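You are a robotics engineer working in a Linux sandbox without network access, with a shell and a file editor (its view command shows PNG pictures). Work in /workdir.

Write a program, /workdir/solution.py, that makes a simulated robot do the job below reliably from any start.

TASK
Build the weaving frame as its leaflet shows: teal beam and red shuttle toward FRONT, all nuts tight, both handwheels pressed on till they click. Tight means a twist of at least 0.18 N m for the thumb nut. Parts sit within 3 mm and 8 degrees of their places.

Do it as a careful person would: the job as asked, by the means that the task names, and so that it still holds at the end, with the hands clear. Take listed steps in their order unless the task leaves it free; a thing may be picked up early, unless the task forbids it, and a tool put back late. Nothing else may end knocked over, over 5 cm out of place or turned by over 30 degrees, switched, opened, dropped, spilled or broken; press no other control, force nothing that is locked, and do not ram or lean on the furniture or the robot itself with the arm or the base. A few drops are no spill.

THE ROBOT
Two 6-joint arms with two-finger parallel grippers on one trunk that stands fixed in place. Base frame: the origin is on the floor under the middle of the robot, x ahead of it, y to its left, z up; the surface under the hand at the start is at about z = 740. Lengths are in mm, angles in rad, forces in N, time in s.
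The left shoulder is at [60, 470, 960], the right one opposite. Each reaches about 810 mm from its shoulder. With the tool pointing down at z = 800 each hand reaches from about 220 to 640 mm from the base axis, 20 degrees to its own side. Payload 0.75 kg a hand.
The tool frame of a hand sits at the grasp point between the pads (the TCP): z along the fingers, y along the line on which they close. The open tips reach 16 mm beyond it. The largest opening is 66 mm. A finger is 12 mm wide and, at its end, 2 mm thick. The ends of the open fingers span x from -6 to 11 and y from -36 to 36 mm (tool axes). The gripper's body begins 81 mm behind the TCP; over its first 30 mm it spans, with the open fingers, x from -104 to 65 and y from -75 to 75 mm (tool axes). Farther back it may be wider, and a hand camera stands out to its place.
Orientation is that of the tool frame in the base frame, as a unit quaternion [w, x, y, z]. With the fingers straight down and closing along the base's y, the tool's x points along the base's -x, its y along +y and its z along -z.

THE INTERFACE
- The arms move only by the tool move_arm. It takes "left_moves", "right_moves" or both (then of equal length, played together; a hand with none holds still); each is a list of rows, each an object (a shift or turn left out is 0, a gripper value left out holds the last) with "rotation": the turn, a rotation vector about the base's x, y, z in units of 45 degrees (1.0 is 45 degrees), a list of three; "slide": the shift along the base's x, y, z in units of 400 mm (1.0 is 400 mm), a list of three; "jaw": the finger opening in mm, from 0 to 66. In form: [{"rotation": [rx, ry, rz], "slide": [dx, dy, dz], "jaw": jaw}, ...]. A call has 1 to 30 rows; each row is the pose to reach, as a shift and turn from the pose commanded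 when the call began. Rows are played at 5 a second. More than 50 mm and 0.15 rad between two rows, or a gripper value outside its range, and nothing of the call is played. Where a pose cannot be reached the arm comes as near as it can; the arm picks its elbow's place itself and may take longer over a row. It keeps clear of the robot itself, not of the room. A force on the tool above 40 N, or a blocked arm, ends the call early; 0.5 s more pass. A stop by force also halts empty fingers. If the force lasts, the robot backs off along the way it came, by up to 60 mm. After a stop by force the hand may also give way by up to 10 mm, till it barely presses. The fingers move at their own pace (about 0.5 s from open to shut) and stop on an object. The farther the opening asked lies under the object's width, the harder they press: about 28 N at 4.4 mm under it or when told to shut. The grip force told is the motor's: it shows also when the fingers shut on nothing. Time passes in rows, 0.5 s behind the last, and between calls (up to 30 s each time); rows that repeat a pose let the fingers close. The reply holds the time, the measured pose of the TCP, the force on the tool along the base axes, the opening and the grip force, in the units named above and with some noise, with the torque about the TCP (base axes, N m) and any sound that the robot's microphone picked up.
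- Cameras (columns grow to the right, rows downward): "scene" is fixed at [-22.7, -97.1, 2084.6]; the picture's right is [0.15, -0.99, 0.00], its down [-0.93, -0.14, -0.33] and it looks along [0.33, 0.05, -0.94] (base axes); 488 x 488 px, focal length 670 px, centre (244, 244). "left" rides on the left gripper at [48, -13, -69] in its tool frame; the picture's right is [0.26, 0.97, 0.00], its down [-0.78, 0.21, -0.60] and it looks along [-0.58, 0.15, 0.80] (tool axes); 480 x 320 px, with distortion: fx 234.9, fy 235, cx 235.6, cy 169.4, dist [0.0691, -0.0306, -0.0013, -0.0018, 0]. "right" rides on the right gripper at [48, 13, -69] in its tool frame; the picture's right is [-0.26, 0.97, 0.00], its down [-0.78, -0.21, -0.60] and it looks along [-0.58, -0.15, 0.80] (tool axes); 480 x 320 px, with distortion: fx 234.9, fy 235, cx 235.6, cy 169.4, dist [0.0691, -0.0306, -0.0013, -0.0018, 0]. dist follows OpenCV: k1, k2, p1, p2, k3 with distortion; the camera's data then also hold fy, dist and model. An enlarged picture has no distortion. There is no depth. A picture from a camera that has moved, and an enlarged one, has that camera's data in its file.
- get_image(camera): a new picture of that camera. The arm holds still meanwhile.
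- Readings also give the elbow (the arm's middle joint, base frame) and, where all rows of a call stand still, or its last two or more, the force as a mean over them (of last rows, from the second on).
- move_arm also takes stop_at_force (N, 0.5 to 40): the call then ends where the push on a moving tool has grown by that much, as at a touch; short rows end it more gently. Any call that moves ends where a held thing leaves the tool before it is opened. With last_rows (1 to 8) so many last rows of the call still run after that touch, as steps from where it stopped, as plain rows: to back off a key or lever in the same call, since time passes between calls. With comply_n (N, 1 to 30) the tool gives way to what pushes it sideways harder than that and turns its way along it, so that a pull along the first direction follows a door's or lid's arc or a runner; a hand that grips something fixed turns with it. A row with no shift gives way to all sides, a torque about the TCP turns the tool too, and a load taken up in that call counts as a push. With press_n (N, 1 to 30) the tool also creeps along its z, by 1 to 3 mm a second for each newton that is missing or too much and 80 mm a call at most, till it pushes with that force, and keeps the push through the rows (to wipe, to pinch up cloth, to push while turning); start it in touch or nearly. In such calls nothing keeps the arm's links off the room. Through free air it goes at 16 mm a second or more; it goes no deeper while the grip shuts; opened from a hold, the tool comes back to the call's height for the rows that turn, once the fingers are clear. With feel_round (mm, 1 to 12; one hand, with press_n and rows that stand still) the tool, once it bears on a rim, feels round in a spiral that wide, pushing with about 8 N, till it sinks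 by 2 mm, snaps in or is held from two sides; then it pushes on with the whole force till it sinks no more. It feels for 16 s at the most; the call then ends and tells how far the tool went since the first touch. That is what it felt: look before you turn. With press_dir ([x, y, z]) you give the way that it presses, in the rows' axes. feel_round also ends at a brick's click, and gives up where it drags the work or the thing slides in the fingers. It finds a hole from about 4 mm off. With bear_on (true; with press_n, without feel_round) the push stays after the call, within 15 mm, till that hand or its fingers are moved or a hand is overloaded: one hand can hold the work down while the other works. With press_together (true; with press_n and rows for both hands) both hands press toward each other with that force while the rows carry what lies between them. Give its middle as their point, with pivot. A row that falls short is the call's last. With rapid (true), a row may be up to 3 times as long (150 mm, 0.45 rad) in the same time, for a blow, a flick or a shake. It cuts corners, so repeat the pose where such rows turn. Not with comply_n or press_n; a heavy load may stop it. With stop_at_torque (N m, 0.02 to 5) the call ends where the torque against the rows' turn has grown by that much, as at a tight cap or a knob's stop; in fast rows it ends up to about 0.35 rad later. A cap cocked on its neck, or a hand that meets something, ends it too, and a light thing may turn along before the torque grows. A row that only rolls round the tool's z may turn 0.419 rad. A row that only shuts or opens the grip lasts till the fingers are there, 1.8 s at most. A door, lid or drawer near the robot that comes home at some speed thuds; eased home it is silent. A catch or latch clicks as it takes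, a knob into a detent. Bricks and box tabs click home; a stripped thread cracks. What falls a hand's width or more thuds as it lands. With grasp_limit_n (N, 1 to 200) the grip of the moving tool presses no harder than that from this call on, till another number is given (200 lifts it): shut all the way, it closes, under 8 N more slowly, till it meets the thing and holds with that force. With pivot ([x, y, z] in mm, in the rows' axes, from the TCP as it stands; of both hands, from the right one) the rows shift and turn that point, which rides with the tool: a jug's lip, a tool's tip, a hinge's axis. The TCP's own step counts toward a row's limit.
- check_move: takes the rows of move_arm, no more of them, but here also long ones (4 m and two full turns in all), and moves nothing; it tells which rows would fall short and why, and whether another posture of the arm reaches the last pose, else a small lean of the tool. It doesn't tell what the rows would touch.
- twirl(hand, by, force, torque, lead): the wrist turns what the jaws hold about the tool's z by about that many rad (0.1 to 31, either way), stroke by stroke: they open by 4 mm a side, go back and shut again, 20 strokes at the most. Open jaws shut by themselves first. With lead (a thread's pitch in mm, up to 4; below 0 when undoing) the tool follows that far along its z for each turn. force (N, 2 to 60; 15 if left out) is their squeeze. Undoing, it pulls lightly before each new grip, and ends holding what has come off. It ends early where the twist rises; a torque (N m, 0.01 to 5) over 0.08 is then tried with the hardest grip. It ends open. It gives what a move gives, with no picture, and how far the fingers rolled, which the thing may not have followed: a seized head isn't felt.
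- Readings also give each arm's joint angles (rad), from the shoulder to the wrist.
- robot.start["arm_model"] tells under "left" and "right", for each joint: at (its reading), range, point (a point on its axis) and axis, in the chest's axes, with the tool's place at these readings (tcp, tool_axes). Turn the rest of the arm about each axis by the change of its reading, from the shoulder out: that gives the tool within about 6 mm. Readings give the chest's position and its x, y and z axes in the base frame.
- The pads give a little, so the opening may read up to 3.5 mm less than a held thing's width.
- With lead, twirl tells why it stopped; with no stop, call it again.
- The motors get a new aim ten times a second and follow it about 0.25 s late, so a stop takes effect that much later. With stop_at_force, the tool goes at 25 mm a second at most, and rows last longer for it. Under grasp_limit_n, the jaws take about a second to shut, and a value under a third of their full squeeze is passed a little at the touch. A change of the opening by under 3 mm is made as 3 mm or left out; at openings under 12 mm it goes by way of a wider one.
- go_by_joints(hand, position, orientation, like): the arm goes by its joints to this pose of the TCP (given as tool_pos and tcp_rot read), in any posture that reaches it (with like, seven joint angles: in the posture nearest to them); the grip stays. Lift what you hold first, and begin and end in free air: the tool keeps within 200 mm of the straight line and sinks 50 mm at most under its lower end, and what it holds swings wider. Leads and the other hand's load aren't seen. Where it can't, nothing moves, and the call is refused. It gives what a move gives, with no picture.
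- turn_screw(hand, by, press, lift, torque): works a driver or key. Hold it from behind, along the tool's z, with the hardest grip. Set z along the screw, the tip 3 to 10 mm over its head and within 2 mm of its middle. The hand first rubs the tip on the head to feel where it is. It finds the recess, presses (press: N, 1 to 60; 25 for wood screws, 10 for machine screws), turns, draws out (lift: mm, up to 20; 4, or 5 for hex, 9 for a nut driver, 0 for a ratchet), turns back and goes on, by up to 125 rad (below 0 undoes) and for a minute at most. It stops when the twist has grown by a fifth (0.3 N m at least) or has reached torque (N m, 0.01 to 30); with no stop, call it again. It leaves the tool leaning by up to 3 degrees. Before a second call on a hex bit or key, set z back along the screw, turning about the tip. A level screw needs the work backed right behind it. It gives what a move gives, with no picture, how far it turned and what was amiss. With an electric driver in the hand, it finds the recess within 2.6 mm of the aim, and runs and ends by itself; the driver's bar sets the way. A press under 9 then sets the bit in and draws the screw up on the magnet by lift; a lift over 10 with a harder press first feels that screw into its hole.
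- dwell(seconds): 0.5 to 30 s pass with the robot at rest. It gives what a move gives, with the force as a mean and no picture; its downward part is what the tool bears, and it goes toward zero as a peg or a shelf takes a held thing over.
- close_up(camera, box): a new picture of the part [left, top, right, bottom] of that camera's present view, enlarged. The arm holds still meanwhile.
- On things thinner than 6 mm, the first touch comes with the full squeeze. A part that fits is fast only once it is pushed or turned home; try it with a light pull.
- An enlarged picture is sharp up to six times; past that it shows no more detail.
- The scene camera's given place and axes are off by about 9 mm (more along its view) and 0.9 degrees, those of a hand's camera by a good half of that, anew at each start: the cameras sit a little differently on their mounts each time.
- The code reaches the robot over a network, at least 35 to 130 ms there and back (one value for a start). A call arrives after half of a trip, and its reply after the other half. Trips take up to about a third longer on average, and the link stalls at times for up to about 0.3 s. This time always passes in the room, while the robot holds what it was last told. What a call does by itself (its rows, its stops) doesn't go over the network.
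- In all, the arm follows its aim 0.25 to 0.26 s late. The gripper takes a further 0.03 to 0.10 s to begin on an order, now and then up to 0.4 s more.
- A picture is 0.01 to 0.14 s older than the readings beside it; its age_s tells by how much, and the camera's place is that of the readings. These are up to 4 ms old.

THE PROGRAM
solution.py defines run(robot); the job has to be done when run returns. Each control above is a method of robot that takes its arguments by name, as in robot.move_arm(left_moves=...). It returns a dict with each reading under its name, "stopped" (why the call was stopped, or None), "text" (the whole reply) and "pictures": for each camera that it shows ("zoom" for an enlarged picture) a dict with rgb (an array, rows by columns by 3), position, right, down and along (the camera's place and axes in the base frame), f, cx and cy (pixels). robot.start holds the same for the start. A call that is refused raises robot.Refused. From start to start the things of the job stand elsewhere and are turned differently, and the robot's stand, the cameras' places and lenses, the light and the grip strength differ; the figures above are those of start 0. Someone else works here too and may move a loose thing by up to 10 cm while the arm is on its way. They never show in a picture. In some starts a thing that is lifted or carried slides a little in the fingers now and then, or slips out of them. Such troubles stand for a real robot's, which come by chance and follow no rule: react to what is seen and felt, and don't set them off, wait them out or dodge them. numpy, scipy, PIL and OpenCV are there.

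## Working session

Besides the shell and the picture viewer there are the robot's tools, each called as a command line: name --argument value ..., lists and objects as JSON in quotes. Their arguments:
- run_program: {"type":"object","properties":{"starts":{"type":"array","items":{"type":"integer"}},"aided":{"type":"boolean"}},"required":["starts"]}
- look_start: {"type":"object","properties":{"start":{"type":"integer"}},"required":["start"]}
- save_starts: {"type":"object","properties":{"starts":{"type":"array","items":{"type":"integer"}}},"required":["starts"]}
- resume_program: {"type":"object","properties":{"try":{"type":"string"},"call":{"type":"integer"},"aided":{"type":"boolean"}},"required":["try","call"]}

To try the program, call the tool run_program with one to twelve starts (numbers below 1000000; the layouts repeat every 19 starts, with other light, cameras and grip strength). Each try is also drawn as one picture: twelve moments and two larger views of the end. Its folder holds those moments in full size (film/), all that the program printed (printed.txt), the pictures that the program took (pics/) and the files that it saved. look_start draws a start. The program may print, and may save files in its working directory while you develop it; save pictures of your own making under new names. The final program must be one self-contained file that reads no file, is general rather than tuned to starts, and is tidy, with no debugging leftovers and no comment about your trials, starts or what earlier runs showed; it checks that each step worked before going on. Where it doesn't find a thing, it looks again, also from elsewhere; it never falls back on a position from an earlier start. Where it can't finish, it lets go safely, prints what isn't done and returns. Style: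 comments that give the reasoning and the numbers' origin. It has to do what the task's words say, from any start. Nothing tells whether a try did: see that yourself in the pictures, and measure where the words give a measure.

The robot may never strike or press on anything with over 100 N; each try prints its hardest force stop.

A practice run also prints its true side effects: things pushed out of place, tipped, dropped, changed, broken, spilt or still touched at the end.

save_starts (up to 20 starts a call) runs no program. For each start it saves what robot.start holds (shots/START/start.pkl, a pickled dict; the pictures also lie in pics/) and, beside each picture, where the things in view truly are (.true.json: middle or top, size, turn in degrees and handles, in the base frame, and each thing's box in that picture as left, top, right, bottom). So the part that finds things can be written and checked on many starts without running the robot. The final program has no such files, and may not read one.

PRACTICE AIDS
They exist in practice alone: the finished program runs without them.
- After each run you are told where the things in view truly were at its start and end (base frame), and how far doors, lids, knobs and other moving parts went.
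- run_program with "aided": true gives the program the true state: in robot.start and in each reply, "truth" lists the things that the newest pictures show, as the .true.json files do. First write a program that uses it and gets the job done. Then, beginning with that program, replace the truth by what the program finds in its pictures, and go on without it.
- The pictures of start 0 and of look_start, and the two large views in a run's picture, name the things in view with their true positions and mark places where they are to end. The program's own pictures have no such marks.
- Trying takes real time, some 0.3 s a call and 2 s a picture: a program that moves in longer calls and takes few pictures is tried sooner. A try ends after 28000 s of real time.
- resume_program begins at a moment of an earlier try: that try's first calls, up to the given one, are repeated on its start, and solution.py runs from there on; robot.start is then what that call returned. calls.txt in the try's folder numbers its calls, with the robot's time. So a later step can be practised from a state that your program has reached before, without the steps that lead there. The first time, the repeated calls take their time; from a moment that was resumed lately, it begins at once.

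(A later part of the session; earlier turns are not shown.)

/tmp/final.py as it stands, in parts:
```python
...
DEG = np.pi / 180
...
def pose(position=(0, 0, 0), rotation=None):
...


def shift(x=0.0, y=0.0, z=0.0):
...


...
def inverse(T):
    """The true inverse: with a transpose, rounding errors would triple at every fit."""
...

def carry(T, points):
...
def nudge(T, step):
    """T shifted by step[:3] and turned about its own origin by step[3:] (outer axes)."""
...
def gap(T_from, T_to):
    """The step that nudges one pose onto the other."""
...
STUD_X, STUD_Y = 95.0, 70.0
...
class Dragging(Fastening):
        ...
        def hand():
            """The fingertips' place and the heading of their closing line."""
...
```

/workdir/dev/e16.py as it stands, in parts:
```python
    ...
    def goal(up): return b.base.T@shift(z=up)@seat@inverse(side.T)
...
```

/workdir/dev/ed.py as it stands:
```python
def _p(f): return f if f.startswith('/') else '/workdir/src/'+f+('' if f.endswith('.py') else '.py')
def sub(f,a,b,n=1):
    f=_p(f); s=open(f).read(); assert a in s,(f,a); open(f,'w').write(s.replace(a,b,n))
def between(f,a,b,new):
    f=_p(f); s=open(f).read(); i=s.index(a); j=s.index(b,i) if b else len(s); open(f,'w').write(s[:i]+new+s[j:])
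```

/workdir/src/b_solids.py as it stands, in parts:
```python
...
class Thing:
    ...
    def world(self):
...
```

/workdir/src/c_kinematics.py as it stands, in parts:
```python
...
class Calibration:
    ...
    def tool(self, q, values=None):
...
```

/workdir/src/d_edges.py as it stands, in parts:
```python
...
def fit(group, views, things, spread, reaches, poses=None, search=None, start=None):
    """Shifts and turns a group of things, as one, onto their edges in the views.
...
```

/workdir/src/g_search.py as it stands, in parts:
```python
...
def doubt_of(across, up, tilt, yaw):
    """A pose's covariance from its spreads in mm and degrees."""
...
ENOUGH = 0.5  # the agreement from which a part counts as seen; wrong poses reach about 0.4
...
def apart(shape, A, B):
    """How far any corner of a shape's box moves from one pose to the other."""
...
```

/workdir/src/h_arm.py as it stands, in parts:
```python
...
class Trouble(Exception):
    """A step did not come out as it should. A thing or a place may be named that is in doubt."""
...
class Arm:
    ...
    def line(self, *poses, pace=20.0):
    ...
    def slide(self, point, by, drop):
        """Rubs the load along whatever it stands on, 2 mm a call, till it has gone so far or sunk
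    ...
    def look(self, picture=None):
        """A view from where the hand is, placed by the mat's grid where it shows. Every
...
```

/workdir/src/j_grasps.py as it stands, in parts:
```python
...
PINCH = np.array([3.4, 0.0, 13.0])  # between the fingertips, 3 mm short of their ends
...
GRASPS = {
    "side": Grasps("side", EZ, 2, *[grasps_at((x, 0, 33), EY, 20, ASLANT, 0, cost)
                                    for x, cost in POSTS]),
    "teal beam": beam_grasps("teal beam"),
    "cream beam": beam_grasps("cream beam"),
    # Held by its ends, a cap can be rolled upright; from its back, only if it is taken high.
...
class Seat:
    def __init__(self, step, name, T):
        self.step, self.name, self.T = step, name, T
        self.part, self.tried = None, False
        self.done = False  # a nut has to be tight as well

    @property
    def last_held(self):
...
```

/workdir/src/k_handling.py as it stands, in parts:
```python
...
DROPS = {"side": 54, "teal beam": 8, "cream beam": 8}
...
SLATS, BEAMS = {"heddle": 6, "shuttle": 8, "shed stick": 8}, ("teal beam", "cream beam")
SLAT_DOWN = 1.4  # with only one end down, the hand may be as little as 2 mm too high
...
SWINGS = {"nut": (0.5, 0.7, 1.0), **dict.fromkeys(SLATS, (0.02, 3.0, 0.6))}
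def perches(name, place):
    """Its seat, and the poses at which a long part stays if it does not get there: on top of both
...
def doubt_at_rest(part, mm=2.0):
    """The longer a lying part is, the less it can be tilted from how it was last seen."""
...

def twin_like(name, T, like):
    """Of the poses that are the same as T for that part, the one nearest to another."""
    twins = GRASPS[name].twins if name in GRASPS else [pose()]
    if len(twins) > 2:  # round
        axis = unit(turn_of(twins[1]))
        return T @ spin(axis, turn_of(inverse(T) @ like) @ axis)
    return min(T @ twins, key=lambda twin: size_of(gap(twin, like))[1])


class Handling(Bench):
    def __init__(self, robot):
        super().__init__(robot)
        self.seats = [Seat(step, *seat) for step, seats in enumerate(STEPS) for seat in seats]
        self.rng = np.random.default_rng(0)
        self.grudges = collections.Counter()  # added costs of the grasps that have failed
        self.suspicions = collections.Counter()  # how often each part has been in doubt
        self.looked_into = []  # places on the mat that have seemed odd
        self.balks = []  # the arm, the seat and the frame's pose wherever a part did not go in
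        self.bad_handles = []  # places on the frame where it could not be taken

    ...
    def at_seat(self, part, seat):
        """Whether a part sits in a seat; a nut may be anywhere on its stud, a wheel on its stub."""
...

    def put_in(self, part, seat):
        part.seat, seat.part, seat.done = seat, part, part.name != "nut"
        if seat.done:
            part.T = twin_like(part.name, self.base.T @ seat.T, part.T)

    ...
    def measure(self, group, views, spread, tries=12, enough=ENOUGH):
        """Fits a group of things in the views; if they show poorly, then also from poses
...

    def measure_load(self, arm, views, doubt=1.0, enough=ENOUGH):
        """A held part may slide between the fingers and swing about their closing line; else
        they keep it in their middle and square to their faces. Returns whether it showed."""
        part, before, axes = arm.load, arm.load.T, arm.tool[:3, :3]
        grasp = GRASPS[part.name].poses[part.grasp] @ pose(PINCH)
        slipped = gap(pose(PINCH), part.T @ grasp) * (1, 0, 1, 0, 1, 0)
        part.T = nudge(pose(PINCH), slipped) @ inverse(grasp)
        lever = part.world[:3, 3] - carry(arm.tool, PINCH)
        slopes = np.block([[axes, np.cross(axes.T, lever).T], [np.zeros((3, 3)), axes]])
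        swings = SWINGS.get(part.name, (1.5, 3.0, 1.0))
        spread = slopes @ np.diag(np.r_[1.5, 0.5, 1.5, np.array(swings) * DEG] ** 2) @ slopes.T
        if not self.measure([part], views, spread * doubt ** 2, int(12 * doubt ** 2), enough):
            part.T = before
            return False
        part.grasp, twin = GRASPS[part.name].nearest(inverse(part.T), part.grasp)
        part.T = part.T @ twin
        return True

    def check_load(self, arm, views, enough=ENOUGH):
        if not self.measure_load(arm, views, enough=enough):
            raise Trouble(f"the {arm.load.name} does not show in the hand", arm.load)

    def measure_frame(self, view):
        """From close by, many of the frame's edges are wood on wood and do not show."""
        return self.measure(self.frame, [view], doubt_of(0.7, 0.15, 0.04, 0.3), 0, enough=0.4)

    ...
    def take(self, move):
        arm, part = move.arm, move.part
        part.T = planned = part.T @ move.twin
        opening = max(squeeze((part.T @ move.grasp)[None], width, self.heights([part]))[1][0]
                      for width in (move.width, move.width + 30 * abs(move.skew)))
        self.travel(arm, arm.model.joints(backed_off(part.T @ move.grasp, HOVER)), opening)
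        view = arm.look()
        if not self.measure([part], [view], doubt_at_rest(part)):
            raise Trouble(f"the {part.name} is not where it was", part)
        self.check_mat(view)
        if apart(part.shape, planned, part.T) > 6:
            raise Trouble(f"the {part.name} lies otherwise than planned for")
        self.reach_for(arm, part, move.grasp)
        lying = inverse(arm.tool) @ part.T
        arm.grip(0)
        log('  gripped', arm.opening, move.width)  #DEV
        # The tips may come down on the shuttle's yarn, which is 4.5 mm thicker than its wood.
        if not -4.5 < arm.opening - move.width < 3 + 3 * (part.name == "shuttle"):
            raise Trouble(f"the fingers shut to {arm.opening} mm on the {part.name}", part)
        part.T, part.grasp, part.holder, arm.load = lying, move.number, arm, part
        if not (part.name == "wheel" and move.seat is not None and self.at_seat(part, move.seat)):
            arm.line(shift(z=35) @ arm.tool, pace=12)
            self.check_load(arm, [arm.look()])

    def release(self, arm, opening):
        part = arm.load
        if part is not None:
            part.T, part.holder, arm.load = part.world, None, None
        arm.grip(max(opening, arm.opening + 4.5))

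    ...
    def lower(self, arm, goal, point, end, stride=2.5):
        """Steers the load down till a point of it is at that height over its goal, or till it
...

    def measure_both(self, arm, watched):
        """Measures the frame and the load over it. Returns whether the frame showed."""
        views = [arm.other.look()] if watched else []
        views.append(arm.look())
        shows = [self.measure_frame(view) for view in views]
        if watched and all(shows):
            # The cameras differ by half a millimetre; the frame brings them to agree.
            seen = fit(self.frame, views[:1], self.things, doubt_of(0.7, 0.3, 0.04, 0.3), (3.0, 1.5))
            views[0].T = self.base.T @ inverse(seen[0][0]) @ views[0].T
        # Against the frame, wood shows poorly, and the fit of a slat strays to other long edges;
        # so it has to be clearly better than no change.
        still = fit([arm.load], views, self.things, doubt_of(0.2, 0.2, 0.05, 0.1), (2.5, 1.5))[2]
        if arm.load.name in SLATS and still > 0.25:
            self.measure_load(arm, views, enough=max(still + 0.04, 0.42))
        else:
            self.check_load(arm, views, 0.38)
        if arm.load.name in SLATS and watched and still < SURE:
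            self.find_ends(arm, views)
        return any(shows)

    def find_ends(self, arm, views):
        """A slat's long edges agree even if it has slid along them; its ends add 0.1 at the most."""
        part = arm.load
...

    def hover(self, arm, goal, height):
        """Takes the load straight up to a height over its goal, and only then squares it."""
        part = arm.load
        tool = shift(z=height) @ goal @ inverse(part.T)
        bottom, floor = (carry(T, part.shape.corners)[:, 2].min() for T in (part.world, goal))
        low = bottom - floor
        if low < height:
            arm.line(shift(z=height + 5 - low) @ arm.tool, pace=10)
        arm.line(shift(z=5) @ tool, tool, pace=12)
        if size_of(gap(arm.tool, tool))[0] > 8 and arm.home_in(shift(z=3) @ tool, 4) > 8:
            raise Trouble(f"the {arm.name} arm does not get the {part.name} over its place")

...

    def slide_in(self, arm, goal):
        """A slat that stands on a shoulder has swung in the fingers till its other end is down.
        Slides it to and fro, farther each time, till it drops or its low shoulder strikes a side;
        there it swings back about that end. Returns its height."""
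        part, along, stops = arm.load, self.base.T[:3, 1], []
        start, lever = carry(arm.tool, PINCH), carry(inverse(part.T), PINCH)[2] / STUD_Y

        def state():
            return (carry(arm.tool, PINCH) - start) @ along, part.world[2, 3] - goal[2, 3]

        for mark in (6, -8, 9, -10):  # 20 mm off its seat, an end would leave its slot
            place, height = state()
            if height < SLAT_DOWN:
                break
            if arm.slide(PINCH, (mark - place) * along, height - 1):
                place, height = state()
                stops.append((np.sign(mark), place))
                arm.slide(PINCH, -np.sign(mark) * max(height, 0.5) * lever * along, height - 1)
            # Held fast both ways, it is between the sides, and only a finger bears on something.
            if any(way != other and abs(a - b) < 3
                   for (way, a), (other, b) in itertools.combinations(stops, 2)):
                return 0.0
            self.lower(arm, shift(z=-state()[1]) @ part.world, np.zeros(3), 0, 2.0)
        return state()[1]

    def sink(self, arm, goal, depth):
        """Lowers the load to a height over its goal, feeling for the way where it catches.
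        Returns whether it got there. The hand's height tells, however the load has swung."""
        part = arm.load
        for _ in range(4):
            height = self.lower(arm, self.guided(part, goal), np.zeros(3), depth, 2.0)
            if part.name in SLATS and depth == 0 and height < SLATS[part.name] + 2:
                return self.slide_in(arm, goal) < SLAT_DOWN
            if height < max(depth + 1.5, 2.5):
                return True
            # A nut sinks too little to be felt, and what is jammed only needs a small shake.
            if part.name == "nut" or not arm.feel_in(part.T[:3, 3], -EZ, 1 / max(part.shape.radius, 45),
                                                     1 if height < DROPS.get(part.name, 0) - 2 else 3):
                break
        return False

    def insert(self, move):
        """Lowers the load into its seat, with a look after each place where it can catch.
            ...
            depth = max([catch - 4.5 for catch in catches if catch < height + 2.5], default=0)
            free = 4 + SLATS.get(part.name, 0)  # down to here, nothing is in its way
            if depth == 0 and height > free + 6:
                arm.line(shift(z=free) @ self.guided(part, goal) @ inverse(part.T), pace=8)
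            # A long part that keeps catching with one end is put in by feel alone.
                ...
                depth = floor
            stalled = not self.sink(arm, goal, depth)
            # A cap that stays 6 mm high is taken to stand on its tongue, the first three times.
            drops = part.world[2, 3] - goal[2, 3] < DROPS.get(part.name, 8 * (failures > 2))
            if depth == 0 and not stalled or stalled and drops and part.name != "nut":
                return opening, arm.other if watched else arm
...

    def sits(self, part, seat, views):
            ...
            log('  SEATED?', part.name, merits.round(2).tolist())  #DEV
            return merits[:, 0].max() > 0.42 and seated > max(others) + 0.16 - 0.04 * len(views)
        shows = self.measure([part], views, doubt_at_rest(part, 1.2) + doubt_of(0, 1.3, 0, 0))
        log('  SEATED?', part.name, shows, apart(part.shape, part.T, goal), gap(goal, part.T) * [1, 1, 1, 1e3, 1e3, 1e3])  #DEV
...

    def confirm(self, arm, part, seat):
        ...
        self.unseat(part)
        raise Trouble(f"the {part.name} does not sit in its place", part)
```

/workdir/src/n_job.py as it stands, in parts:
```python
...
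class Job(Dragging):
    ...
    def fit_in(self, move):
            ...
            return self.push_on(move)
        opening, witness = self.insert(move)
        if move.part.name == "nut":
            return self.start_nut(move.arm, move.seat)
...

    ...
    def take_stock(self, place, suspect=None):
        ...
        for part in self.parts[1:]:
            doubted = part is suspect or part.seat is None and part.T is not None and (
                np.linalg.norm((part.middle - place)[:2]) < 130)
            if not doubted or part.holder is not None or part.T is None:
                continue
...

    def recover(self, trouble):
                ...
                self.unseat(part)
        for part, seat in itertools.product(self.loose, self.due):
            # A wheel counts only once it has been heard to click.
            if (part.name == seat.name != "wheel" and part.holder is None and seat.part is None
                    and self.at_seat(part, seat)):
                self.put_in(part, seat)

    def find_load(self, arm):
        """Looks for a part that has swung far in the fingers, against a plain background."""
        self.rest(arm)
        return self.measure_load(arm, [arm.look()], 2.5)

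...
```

```bash
cd /workdir/dev; cat > /tmp/x.py <<'EOF'
from ed import *
K='k_handling'
sub(K,'''def twin_like(''','''def slipped(T, like):
    """Of the poses in the hand that a part can slide and swing to from pose like, the nearest to T."""
    pinch = pose(PINCH)
    step = gap(pinch, T @ inverse(like) @ pinch) * (1, 0, 1, 0, 1, 0)
    return nudge(pinch, step) @ inverse(pinch) @ like


def doubt_in_hand(arm, slip=1.0, askew=1.0):
    """A held part may slide between the fingers and swing about their closing line; else they
    keep it in their middle and square to their faces. The two factors scale these two doubts."""
    axes, lever = arm.tool[:3, :3], arm.load.world[:3, 3] - carry(arm.tool, PINCH)
    slopes = np.block([[axes, np.cross(axes.T, lever).T], [np.zeros((3, 3)), axes]])
    spread = np.r_[1.5, 0.5, 1.5, np.array(SWINGS.get(arm.load.name, (1.5, 3.0, 1.0))) * DEG]
    return slopes @ np.diag(spread * np.tile((slip, askew), 3)[[0, 1, 2, 3, 4, 1]]) ** 2 @ slopes.T


def twin_like(''')
sub(K,'np.tile((slip, askew), 3)[[0, 1, 2, 3, 4, 1]]','(slip, askew, slip, askew, slip, askew)')
between(K,'    def measure_load(','        part.grasp, twin =','''    def measure_load(self, arm, views, doubt=1.0, enough=ENOUGH):
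        """Measures how a part lies in the hand. Returns whether it showed."""
        part, before = arm.load, arm.load.T
        part.T = slipped(part.T, inverse(GRASPS[part.name].poses[part.grasp]))
        spread = doubt_in_hand(arm, doubt, max(doubt, 1))
        if not self.measure([part], views, spread, int(12 * doubt ** 2), enough):
            part.T = before
            return False
''')
between(K,'    def check_load(','    def measure_frame(','''    def check_load(self, arm, view, enough=ENOUGH):
        """The hand's own camera sees a slat edge-on, and tells its swing three times worse than the
        way that it lay in the rack; so there, only a clear change counts."""
        if arm.load.name in SLATS:
            if not self.measure_load(arm, [view], 0.1, 0.55):
                self.measure_load(arm, [view], enough=0.7)
        elif not self.measure_load(arm, [view], enough=enough):
            raise Trouble(f"the {arm.load.name} does not show in the hand", arm.load)

''')
sub(K,'''    def put_in(self, part, seat):''','''    def perch_of(self, part):
        """If a loose slat lies about where it was brought: the nearest pose in which it can stay."""
        if part.name not in SLATS or part.T is None or part.holder or part.seat:
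            return None
        poses = [twin_like(part.name, T, part.T) for seat in self.seats
                 if seat.name == part.name and seat.tried
                 for T in perches(part.name, self.base.T @ seat.T)]
        return min((T for T in poses if apart(part.shape, T, part.T) < 15), default=None,
                   key=lambda T: apart(part.shape, T, part.T))

    def put_in(self, part, seat):''')
sub(K,'''        if not self.measure([part], [view], doubt_at_rest(part)):
            raise Trouble(f"the {part.name} is not where it was", part)
''','''        # On the frame a slat shows poorly, but the fingers tell whether it is there.
        perched = self.perch_of(part) is not None and self.measure_frame(view)
        if perched:
            part.T = self.perch_of(part)
        elif not self.measure([part], [view], doubt_at_rest(part)):
            raise Trouble(f"the {part.name} is not where it was", part)
''')
between(K,'        part.T, part.grasp, part.holder, arm.load = lying','    def release(','''        part.T = slipped(lying, inverse(GRASPS[part.name].poses[move.number]))
        part.grasp, part.holder, arm.load = move.number, arm, part
        if move.seat is not None:
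            move.seat.felt = perched and self.slide_in(arm, part.world, False)
            if move.seat.felt or part.name == "wheel" and self.at_seat(part, move.seat):
                return
        arm.line(shift(z=35) @ arm.tool, pace=12)
        self.check_load(arm, arm.look())

''')
between(K,'    def measure_both(','    def hover(','''    def measure_both(self, arm, watched):
        """Measures the frame and the load over it. Returns whether the frame showed."""
        part, views = arm.load, [arm.other.look()] if watched else []
        views.append(arm.look())
        shows = [self.measure_frame(view) for view in views]
        if watched and all(shows):
            # The cameras differ by half a millimetre; the frame brings them to agree.
            seen = fit(self.frame, views[:1], self.things, doubt_of(0.7, 0.3, 0.04, 0.3), (3.0, 1.5))
            views[0].T = self.base.T @ inverse(seen[0][0]) @ views[0].T
        if part.name not in SLATS:
            if not self.measure_load(arm, views, enough=0.38):
                raise Trouble(f"the {part.name} does not show in the hand", part)
        elif watched:
            # Against the frame, the fit of a slat strays to other long edges. So it counts only
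            # from the side, only for how the slat has slipped, and only if it is a good one.
            still = fit([part], views[:1], self.things, doubt_of(0.2, 0.2, 0.05, 0.1), (2.5, 1.5))[2]
            before = part.T
            self.measure([part], views[:1], doubt_in_hand(arm, 1, 0.4), enough=max(still + 0.02, 0.6))
            part.T = slipped(part.T, before)
        return any(shows)

''')
between(K,'    def slide_in(','    def sink(','''    def slide_in(self, arm, goal, gauged=True):
        """A slat that stands on a shoulder has swung in the fingers till its other end is down.
        Slides it to and fro, farther each time, till it drops or its low shoulder strikes a side;
        there it swings back about that end. gauged: whether the hand's height over the goal tells
        when it is down. Returns whether it is."""
        part, along, stops = arm.load, self.base.T[:3, 1], []
        start, lever = carry(arm.tool, PINCH), carry(inverse(part.T), PINCH)[2] / STUD_Y

        def state():
            return (carry(arm.tool, PINCH) - start) @ along, part.world[2, 3] - goal[2, 3]

        place, height = state()
        down = SLAT_DOWN if gauged else -np.inf
        for mark in (6, -8, 9, -10):  # 20 mm off its seat, an end would leave its slot
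            if height < down:
                break
            drop = max(height - 1, 1.5 if gauged else 2.5)
            if arm.slide(PINCH, (mark - place) * along, drop):
                place, height = state()
                stops.append((np.sign(mark), place))
                arm.slide(PINCH, -np.sign(mark) * max(height, 0.5) * lever * along, drop)
            # Held fast both ways, it is between the sides, and only a finger bears on something.
            if any(way != other and abs(a - b) < 3
                   for (way, a), (other, b) in itertools.combinations(stops, 2)):
                return True
            self.lower(arm, shift(z=-state()[1] - 4 * (not gauged)) @ part.world, np.zeros(3), 0, 2.0)
            before, (place, height) = height, state()
            if before - height > 3.5:  # both ends have come down
                down += 1.5
        return height < down

''')
sub(K,'return self.slide_in(arm, goal) < SLAT_DOWN','return self.slide_in(arm, goal)')
sub(K,'''            # A cap that stays 6 mm high is taken to stand on its tongue, the first three times.
            drops = part.world[2, 3] - goal[2, 3] < DROPS.get(part.name, 8 * (failures > 2))
''','''            # A cap that stays 6 mm high is taken to stand on its tongue, the first three times. A
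            # slat may have swung unseen; let go, it settles, and can be taken anew.
            tired = failures > (0 if part.name in SLATS else 2)
            drops = part.world[2, 3] - goal[2, 3] < DROPS.get(part.name, 8 * tired)
''')
sub(K,'''            return merits[:, 0].max() > 0.42 and seated > max(others) + 0.16 - 0.04 * len(views)
''','''            least, lead = (0.3, -0.05) if seat.felt else (0.42, 0.16 - 0.04 * len(views))
            return merits[:, 0].max() > least and seated > max(others) + lead
''')
sub(K,'''        raise Trouble(f"the {part.name} does not sit in its place", part)''','''        self.suspicions[seat] += 1
        stays = part.name in SLATS and self.suspicions[seat] % 3  # it is felt for where it was left
        raise Trouble(f"the {part.name} does not sit in its place", None if stays else part)''')
sub(K,'# how often each part has been in doubt','# how often each part or seat has been in doubt')
sub('j_grasps','''        self.done = False  # a nut has to be tight as well
''','''        self.done = False  # a nut has to be tight as well
        self.felt = False  # whether a slat was taken anew, and felt to be between the sides
''')
N='n_job'
sub(N,'''        opening, witness = self.insert(move)
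''','''        opening, witness = (0, None) if move.seat.felt else self.insert(move)
''')
sub(N,'''            doubted = part is suspect or part.seat is None and part.T is not None and (
                np.linalg.norm((part.middle - place)[:2]) < 130)
''','''            doubted = part is suspect or part.seat is None and part.T is not None and (
                np.linalg.norm((part.middle - place)[:2]) < 130 and self.perch_of(part) is None)
''')
sub(N,'''        for part, seat in itertools.product(self.loose, self.due):
            # A wheel counts only once it has been heard to click.
            if (part.name == seat.name != "wheel" and part.holder is None and seat.part is None
                    and self.at_seat(part, seat)):
                self.put_in(part, seat)
''','''        for part, seat in itertools.product(self.loose, self.due):
            # A wheel counts only once it has been heard to click, a slat once it was felt to sit.
            if self.perch_of(part) is not None:
                part.T = self.perch_of(part)
            elif (part.name == seat.name != "wheel" and part.holder is None and seat.part is None
                  and self.at_seat(part, seat)):
                self.put_in(part, seat)
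''')
sub(N,'''        return self.measure_load(arm, [arm.look()], 2.5)''','''        view = arm.look()
        if arm.load.name in SLATS and self.measure_load(arm, [view], 0.1, 0.6):
            return True
        return self.measure_load(arm, [view], 2.5)''')
EOF
PYTHONPATH=. python /tmp/x.py; grep -n "check_load\|measure_load\|\.felt" ../src/*.py; cat ../src/l_fastening.py
```

```text
../src/j_grasps.py:176:        self.felt = False  # whether a slat was taken anew, and felt to be between the sides
../src/k_handling.py:161:    def measure_load(self, arm, views, doubt=1.0, enough=ENOUGH):
../src/k_handling.py:173:    def check_load(self, arm, view, enough=ENOUGH):
../src/k_handling.py:177:            if not self.measure_load(arm, [view], 0.1, 0.55):
../src/k_handling.py:178:                self.measure_load(arm, [view], enough=0.7)
../src/k_handling.py:179:        elif not self.measure_load(arm, [view], enough=enough):
../src/k_handling.py:271:            move.seat.felt = perched and self.slide_in(arm, part.world, False)
../src/k_handling.py:272:            if move.seat.felt or part.name == "wheel" and self.at_seat(part, move.seat):
../src/k_handling.py:275:        self.check_load(arm, arm.look())
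../src/k_handling.py:325:        self.measure_load(arm, [view])
../src/k_handling.py:357:            if not self.measure_load(arm, views, enough=0.38):
../src/k_handling.py:509:            least, lead = (0.3, -0.05) if seat.felt else (0.42, 0.16 - 0.04 * len(views))
../src/l_fastening.py:206:            self.check_load(arm, [view])
../src/n_job.py:72:        opening, witness = (0, None) if move.seat.felt else self.insert(move)
../src/n_job.py:208:        if arm.load.name in SLATS and self.measure_load(arm, [view], 0.1, 0.6):
../src/n_job.py:210:        return self.measure_load(arm, [view], 2.5)

# ======================================================================================
# Tightening the nuts and pressing the wheels on.
# ======================================================================================

STROKE = 2.7  # the last joint rolls so far to either side
PITCH = 1.0  # a nut was seen to sink 0.86 mm in a stroke of 5.4 rad
# N m beyond the joints' friction: a third over the 0.18 asked for. The fingers slip over the
# nut's flats at about 0.45, which bounds the twist.
TIGHT = 0.24
# Where a hand can hold the frame down against a push on the rear wheel, in the base's frame,
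# and at what cost; from the far side's top there is less leverage against tipping.
HOLD_DOWN = [((30, 15, BOARD), 0.0), ((30, 35, BOARD), 0.1), ((15.5, STUD_Y, SIDE_TOP), 0.5)]
LEANING = np.array([spin(EZ, azimuth * DEG) @ spin(EY, lean * DEG) @ spin(EZ, roll * DEG) @ DOWN
                    for lean in (0, 15, 30, 45, 55) for roll in range(0, 360, 30)
                    for azimuth in range(0, 360, 20 if lean else 360)])
HOLD = 24.0  # N; with the push that it takes up, it stays well under the robot's stop at 40
TIPS = PINCH + 3 * EZ
SHUT_HAND = np.r_[BODY_SKIN, finger_points(0)]


def touches(arm, spots, way, within, heights, alone=True):
    """The cheapest pose with the shut fingertips 8 mm short of one of these (point, cost)
    spots, pointing within so many degrees of the way to press. Returns cost and pose."""
    turns = LEANING[LEANING[:, :3, 2] @ way > np.cos(within * DEG)] @ pose(-TIPS)
    tools = np.concatenate([pose(point - 8 * way) @ turns for point, _ in spots])
    cost = strain(arm, tools) + np.repeat([price for _, price in spots], len(turns))
    able = np.isfinite(cost)
    for points, margin in ((SHUT_HAND, 3.5), (BODY_SKIN, 12.0)):
        able[able] = heights.clear(tools[able], points, margin)
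    if not alone:
        # The other hand has yet to come 25 mm nearer.
        room = np.min([arm.off_other(backed_off(tools[able], off), SHUT_HAND) for off in (0, HOVER)]
                      + [arm.off_other_arm(arm.model.joints(tools[able])) - 75], 0)
        cost[able] += np.where(room > 35, np.clip(1 - room / 80, 0, 1), np.inf)
    cost[~able] = np.inf
    return cost.min(), tools[cost.argmin()]


def softness(offset):
    """How far the waist's spring lets a hand give way, in mm for each N of a push along the
    base's y. offset: from the shoulder to the hand in the base's axes, as x + iy."""
    return np.abs(offset.real) * np.abs(offset) / STIFFNESS[0] / 1000


def clicked(arm):
    """Whether the last thing heard was a wheel going home, not one coming off."""
    return arm.heard[-1:] in (["snap"], ["click"])


class Fastening(Handling):
    def __init__(self, robot):
        super().__init__(robot)
        # The robot takes an arm for blocked once its aim leads by some 90 mm, and most wheels
        # go home at 18 N. That limits how soft an arm may be toward a wheel's seat.
        self.softest = 4.3

    def stroke(self, arm):
        """Turns the nut that is between the fingers. Returns whether the twist ended it."""
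        at = inverse(NUT_TWIRL)[:3, 3]
        aims, start = [], arm.q
        for angle in np.linspace(0, STROKE - arm.rolled, int((STROKE - arm.rolled) / 0.14) + 2)[1:]:
            # The nut is 3 mm off the last joint's axis; the wrist leans to make up for that.
            q = start - arm.side * angle * np.eye(6)[5]
            tools = arm.model.tool(np.r_[[start, q], q + 1e-5 * np.eye(6)[3:5]])
            spots = (tools @ pose(at))[:, :2, 3]
            q[3:5] += np.linalg.solve((spots[2:] - spots[1]).T / 1e-5, spots[0] - spots[1])
            aims.append(arm.aim + q - start)
        return "torque" in (arm.play(aims, stop_at_torque=TIGHT)["stopped"] or "")

    def start_nut(self, arm, seat):
        """The first stroke, with the nut still in the hand."""
        nut = arm.load
        if arm.tool[2, 2] < -np.cos(4 * DEG):
            self.stroke(arm)
        self.release(arm, 40)
        self.put_in(nut, seat)

    def tighten(self, seat):
        """Runs a nut down its stud, stroke by stroke, and tightens it."""
        nut = seat.part
        tools = nut.T @ GRASPS["nut"].twins @ NUT_TWIRL
        arm = min(self.arms, key=lambda arm: np.linalg.norm(arm.tool[:3, 3] - tools[0, :3, 3])
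                  + 1e3 * (arm.reaches(tools).max() < 0))
        if np.linalg.norm(arm.tool[:3, 3] - tools[0, :3, 3]) > 12:
            tool = tools[strain(arm, tools).argmin()]
            self.travel(arm, arm.model.joints(backed_off(tool, HOVER)), 40)
            self.measure_frame(arm.look())
            self.reach_for(arm, nut, inverse(nut.T) @ tool)
        stops = 0
        for _ in range(16):
            arm.roll(-STROKE - arm.rolled)
            height = self.nut_height(arm, seat)
            goal = twin_like("nut", nut.T, arm.tool @ inverse(NUT_TWIRL)) @ NUT_TWIRL
            if size_of(gap(arm.tool, goal))[1] > 2.5:
                arm.line(shift(z=1.5) @ goal, pace=8)
            for _ in range(5):
                miss = carry(goal, PINCH) - carry(arm.tool, PINCH)
                if np.linalg.norm(miss * (1, 1, 0.5)) < 1:
                    break
                arm.steer(goal, PINCH, rise=miss[2] > 2)
            arm.grip(0)
            if abs(arm.opening - 25) > 3:
                raise Trouble(f"the fingers shut to {arm.opening} mm on the nut", nut)
            stops = stops + 1 if self.stroke(arm) else 0
            log('  stroke', height, arm.rolled, stops, arm.torque[2], arm.force, arm.opening)  #DEV
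            arm.grip(40)
            nut.T = shift(z=-np.clip(height, 0, PITCH * STROKE / np.pi)) @ nut.T
            # Gleaming brass may look too near; then it is enough that it will not turn again.
            if stops > 1 and arm.rolled < 1 - STROKE or stops and self.nut_height(arm, seat) < 1.5:
                nut.T, seat.done = self.base.T @ seat.T, True
                return self.let_go(arm, 40)
        raise Trouble("a nut does not come tight", nut)

    def nut_height(self, arm, seat):
        """Measures how far a nut stands above its seat."""
        view, nut = arm.look(), seat.part
        self.measure_frame(view)
        shows = self.measure([nut], [view], doubt_of(1, 1.5, 0.3, 0.3), 4)
        off = (inverse(self.base.T @ seat.T) @ nut.T)[:3, 3]
        if not shows or np.linalg.norm(off[:2]) > 5:
            raise Trouble("a nut is not on its stud", nut)
        nut.T = pose(nut.T[:3, 3])
        return off[2]

    def hold_spots(self, seat):
        return [(carry(self.base.T, np.array(point) * (np.sign(seat.T[0, 3]), 1, 1)), cost)
                for point, cost in HOLD_DOWN]

    def softness(self, arm, seat):
        return softness(complex(*(seat.T[:3, 3] - carry(inverse(self.base.T), arm.shoulder))[:2]))

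    def hindrance(self, arm, seat):
        """What a seat costs an arm beyond its own reach: its failures with the frame standing as
        it does, and for a wheel its softness, the room before the stub and the other hand's help."""
        failures = sum(balk[:2] == (arm, seat) and apart(self.base.shape, balk[2], self.base.T) < 15
                       for balk in self.balks)
        cost = 0.7 * failures if failures < 3 else np.inf
        if seat.name != "wheel":
            return cost
        if self.softness(arm, seat) > self.softest:
            return np.inf
        cost += 0.5 * max(self.softness(arm, seat) - 3, 0)
        heights = self.heights([part for part in self.loose
                                if part.name == "wheel" and self.at_seat(part, seat)])
        before = self.base.T @ shift(y=-APPROACH) @ seat.T
        if not heights.clear(before[None], SKINS["wheel"], 3.5)[0]:
            return np.inf
        return cost + touches(arm.other, self.hold_spots(seat), -EZ, 35, heights)[0]

    def hold_down(self, arm, seat):
        """The frame slides at 9 N and a wheel takes up to 25, so one hand bears down on it."""
        cost, tool = touches(arm, self.hold_spots(seat), -EZ, 35, self.heights(), alone=False)
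        if not np.isfinite(cost):
            raise Trouble(f"the {arm.name} hand has no room to hold the frame")
        arm.grip(0)
        self.travel(arm, arm.model.joints(backed_off(tool, HOVER)), alone=False)
        arm.line(tool, shift(z=-8) @ tool, pace=10)
        arm.jog(arm.q + slack(arm.q)[0] + arm.leads(TIPS, -HOLD * EZ) - arm.aim, 6)
        log('  holding', arm.force, gap(tool, arm.tool) * [1, 1, 1, 1e3, 1e3, 1e3])  #DEV

    def shove(self, arm, goal):
        """Pushes the wheel toward the frame, harder each time, till it clicks. It is rocked, so
        that it does not jam, and the hand that holds the frame takes up half of the push.
        Returns whether the robot let it finish."""
        wheel, other, way = arm.load, arm.other, self.base.T[:3, 1]
        time, holding, last = np.arange(1, 17)[:, None] / 16, other.aim, 0.0
        rocking = np.sin(np.pi * time) * (np.sin(4 * np.pi * time) * self.base.T[:3, 0]
                                          + np.cos(4 * np.pi * time) * EZ)
        for force in (12, 18, 23, 27, 30, 1):
            short = gap(wheel.world, goal)[:3] @ way
            if force > 1 and (clicked(arm) or short < -6):  # beyond its seat, the frame is sliding
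                continue
            anchor = pose(wheel.world[:3, 3] + way * max(short, 0), goal[:3, :3])
            poses = np.array([nudge(anchor, np.r_[0, 0, 0, 0.035 * (force > 1) * rock])
                              for rock in rocking])
            path = arm.model.joints(inverse(arm.bias) @ poses @ inverse(wheel.T))
            forces = (last + (force - last) * np.minimum(2.5 * time, 1)) * way
            last = force
            stopped = arm.play(arm.aims(path, np.zeros(6))[0] + arm.leads(wheel.T[:3, 3], forces),
                               others=holding + other.leads(TIPS, -0.45 * forces))["stopped"]
            log('  shoved', force, arm.heard, arm.force, other.force, gap(goal, wheel.world) * [1, 1, 1, 1e3, 1e3, 1e3])  #DEV
            if stopped:
                arm.ease()
                other.ease()
                return False
        return True

    def push_on(self, move):
        """Pushes the wheel that is in the hand on its stub."""
        arm, wheel, seat = move.arm, move.part, move.seat
        goal, opening = self.best_twin(arm, self.base.T @ seat.T, -APPROACH * self.base.T[:3, 1])

        def short_by(distance):
            return twin_like("wheel", self.base.T @ shift(y=-distance) @ seat.T, goal)

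        def off():
            return (inverse(self.base.T @ seat.T) @ wheel.world)[:3, 3]

        if not self.at_seat(wheel, seat):
            self.travel(arm, arm.model.joints(short_by(APPROACH) @ inverse(wheel.T)))
        self.hold_down(arm.other, seat)
        for _ in range(4):
            arm.home_in(pose(self.base.T[:3, 1] * (-22 - off()[1])) @ arm.tool, 4)
            view, arm.heard = arm.look(), []
            self.check_load(arm, [view])
            self.measure_frame(view)
            arm.home_in(short_by(16.5) @ inverse(wheel.T), 2, 2)
            for _ in range(9):
                if off()[1] > -10.5:
                    break
                # It is led on only while in line; the shoulder cannot do better than 1.5 mm.
                across, along, up = off()
                onward, level = 2.5 * (np.hypot(across, up / 2) < 1), up * (abs(up) < 1.5)
                arm.steer(shift(z=level) @ short_by(-along - onward) @ inverse(wheel.T),
                          wheel.T[:3, 3], rise=True)
            log('  touched', off(), arm.force)  #DEV
            arm.feel_in(wheel.T[:3, 3], self.base.T[:3, 1])
            if off()[1] > -9 and not self.shove(arm, short_by(0)):
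                self.softest = max(0.85 * self.softness(arm, seat), 2.6)
                break
            log('  pushed', arm.heard, off(), arm.force)  #DEV
            if clicked(arm) or off()[1] > 6:
                break
        if not clicked(arm):
            arm.home_in(pose(self.base.T[:3, 1] * -30) @ arm.tool, 4)
            raise Trouble("the wheel does not click on its stub")
        self.let_go(arm, opening + 6)
        if clicked(arm):
            self.put_in(wheel, seat)
        arm.other.ease()
        arm.other.home_in(shift(z=HOVER + 15) @ arm.other.tool, 6)
        if not seat.done:
            raise Trouble("the wheel came off again", wheel)
        self.confirm(arm, wheel, seat)
```

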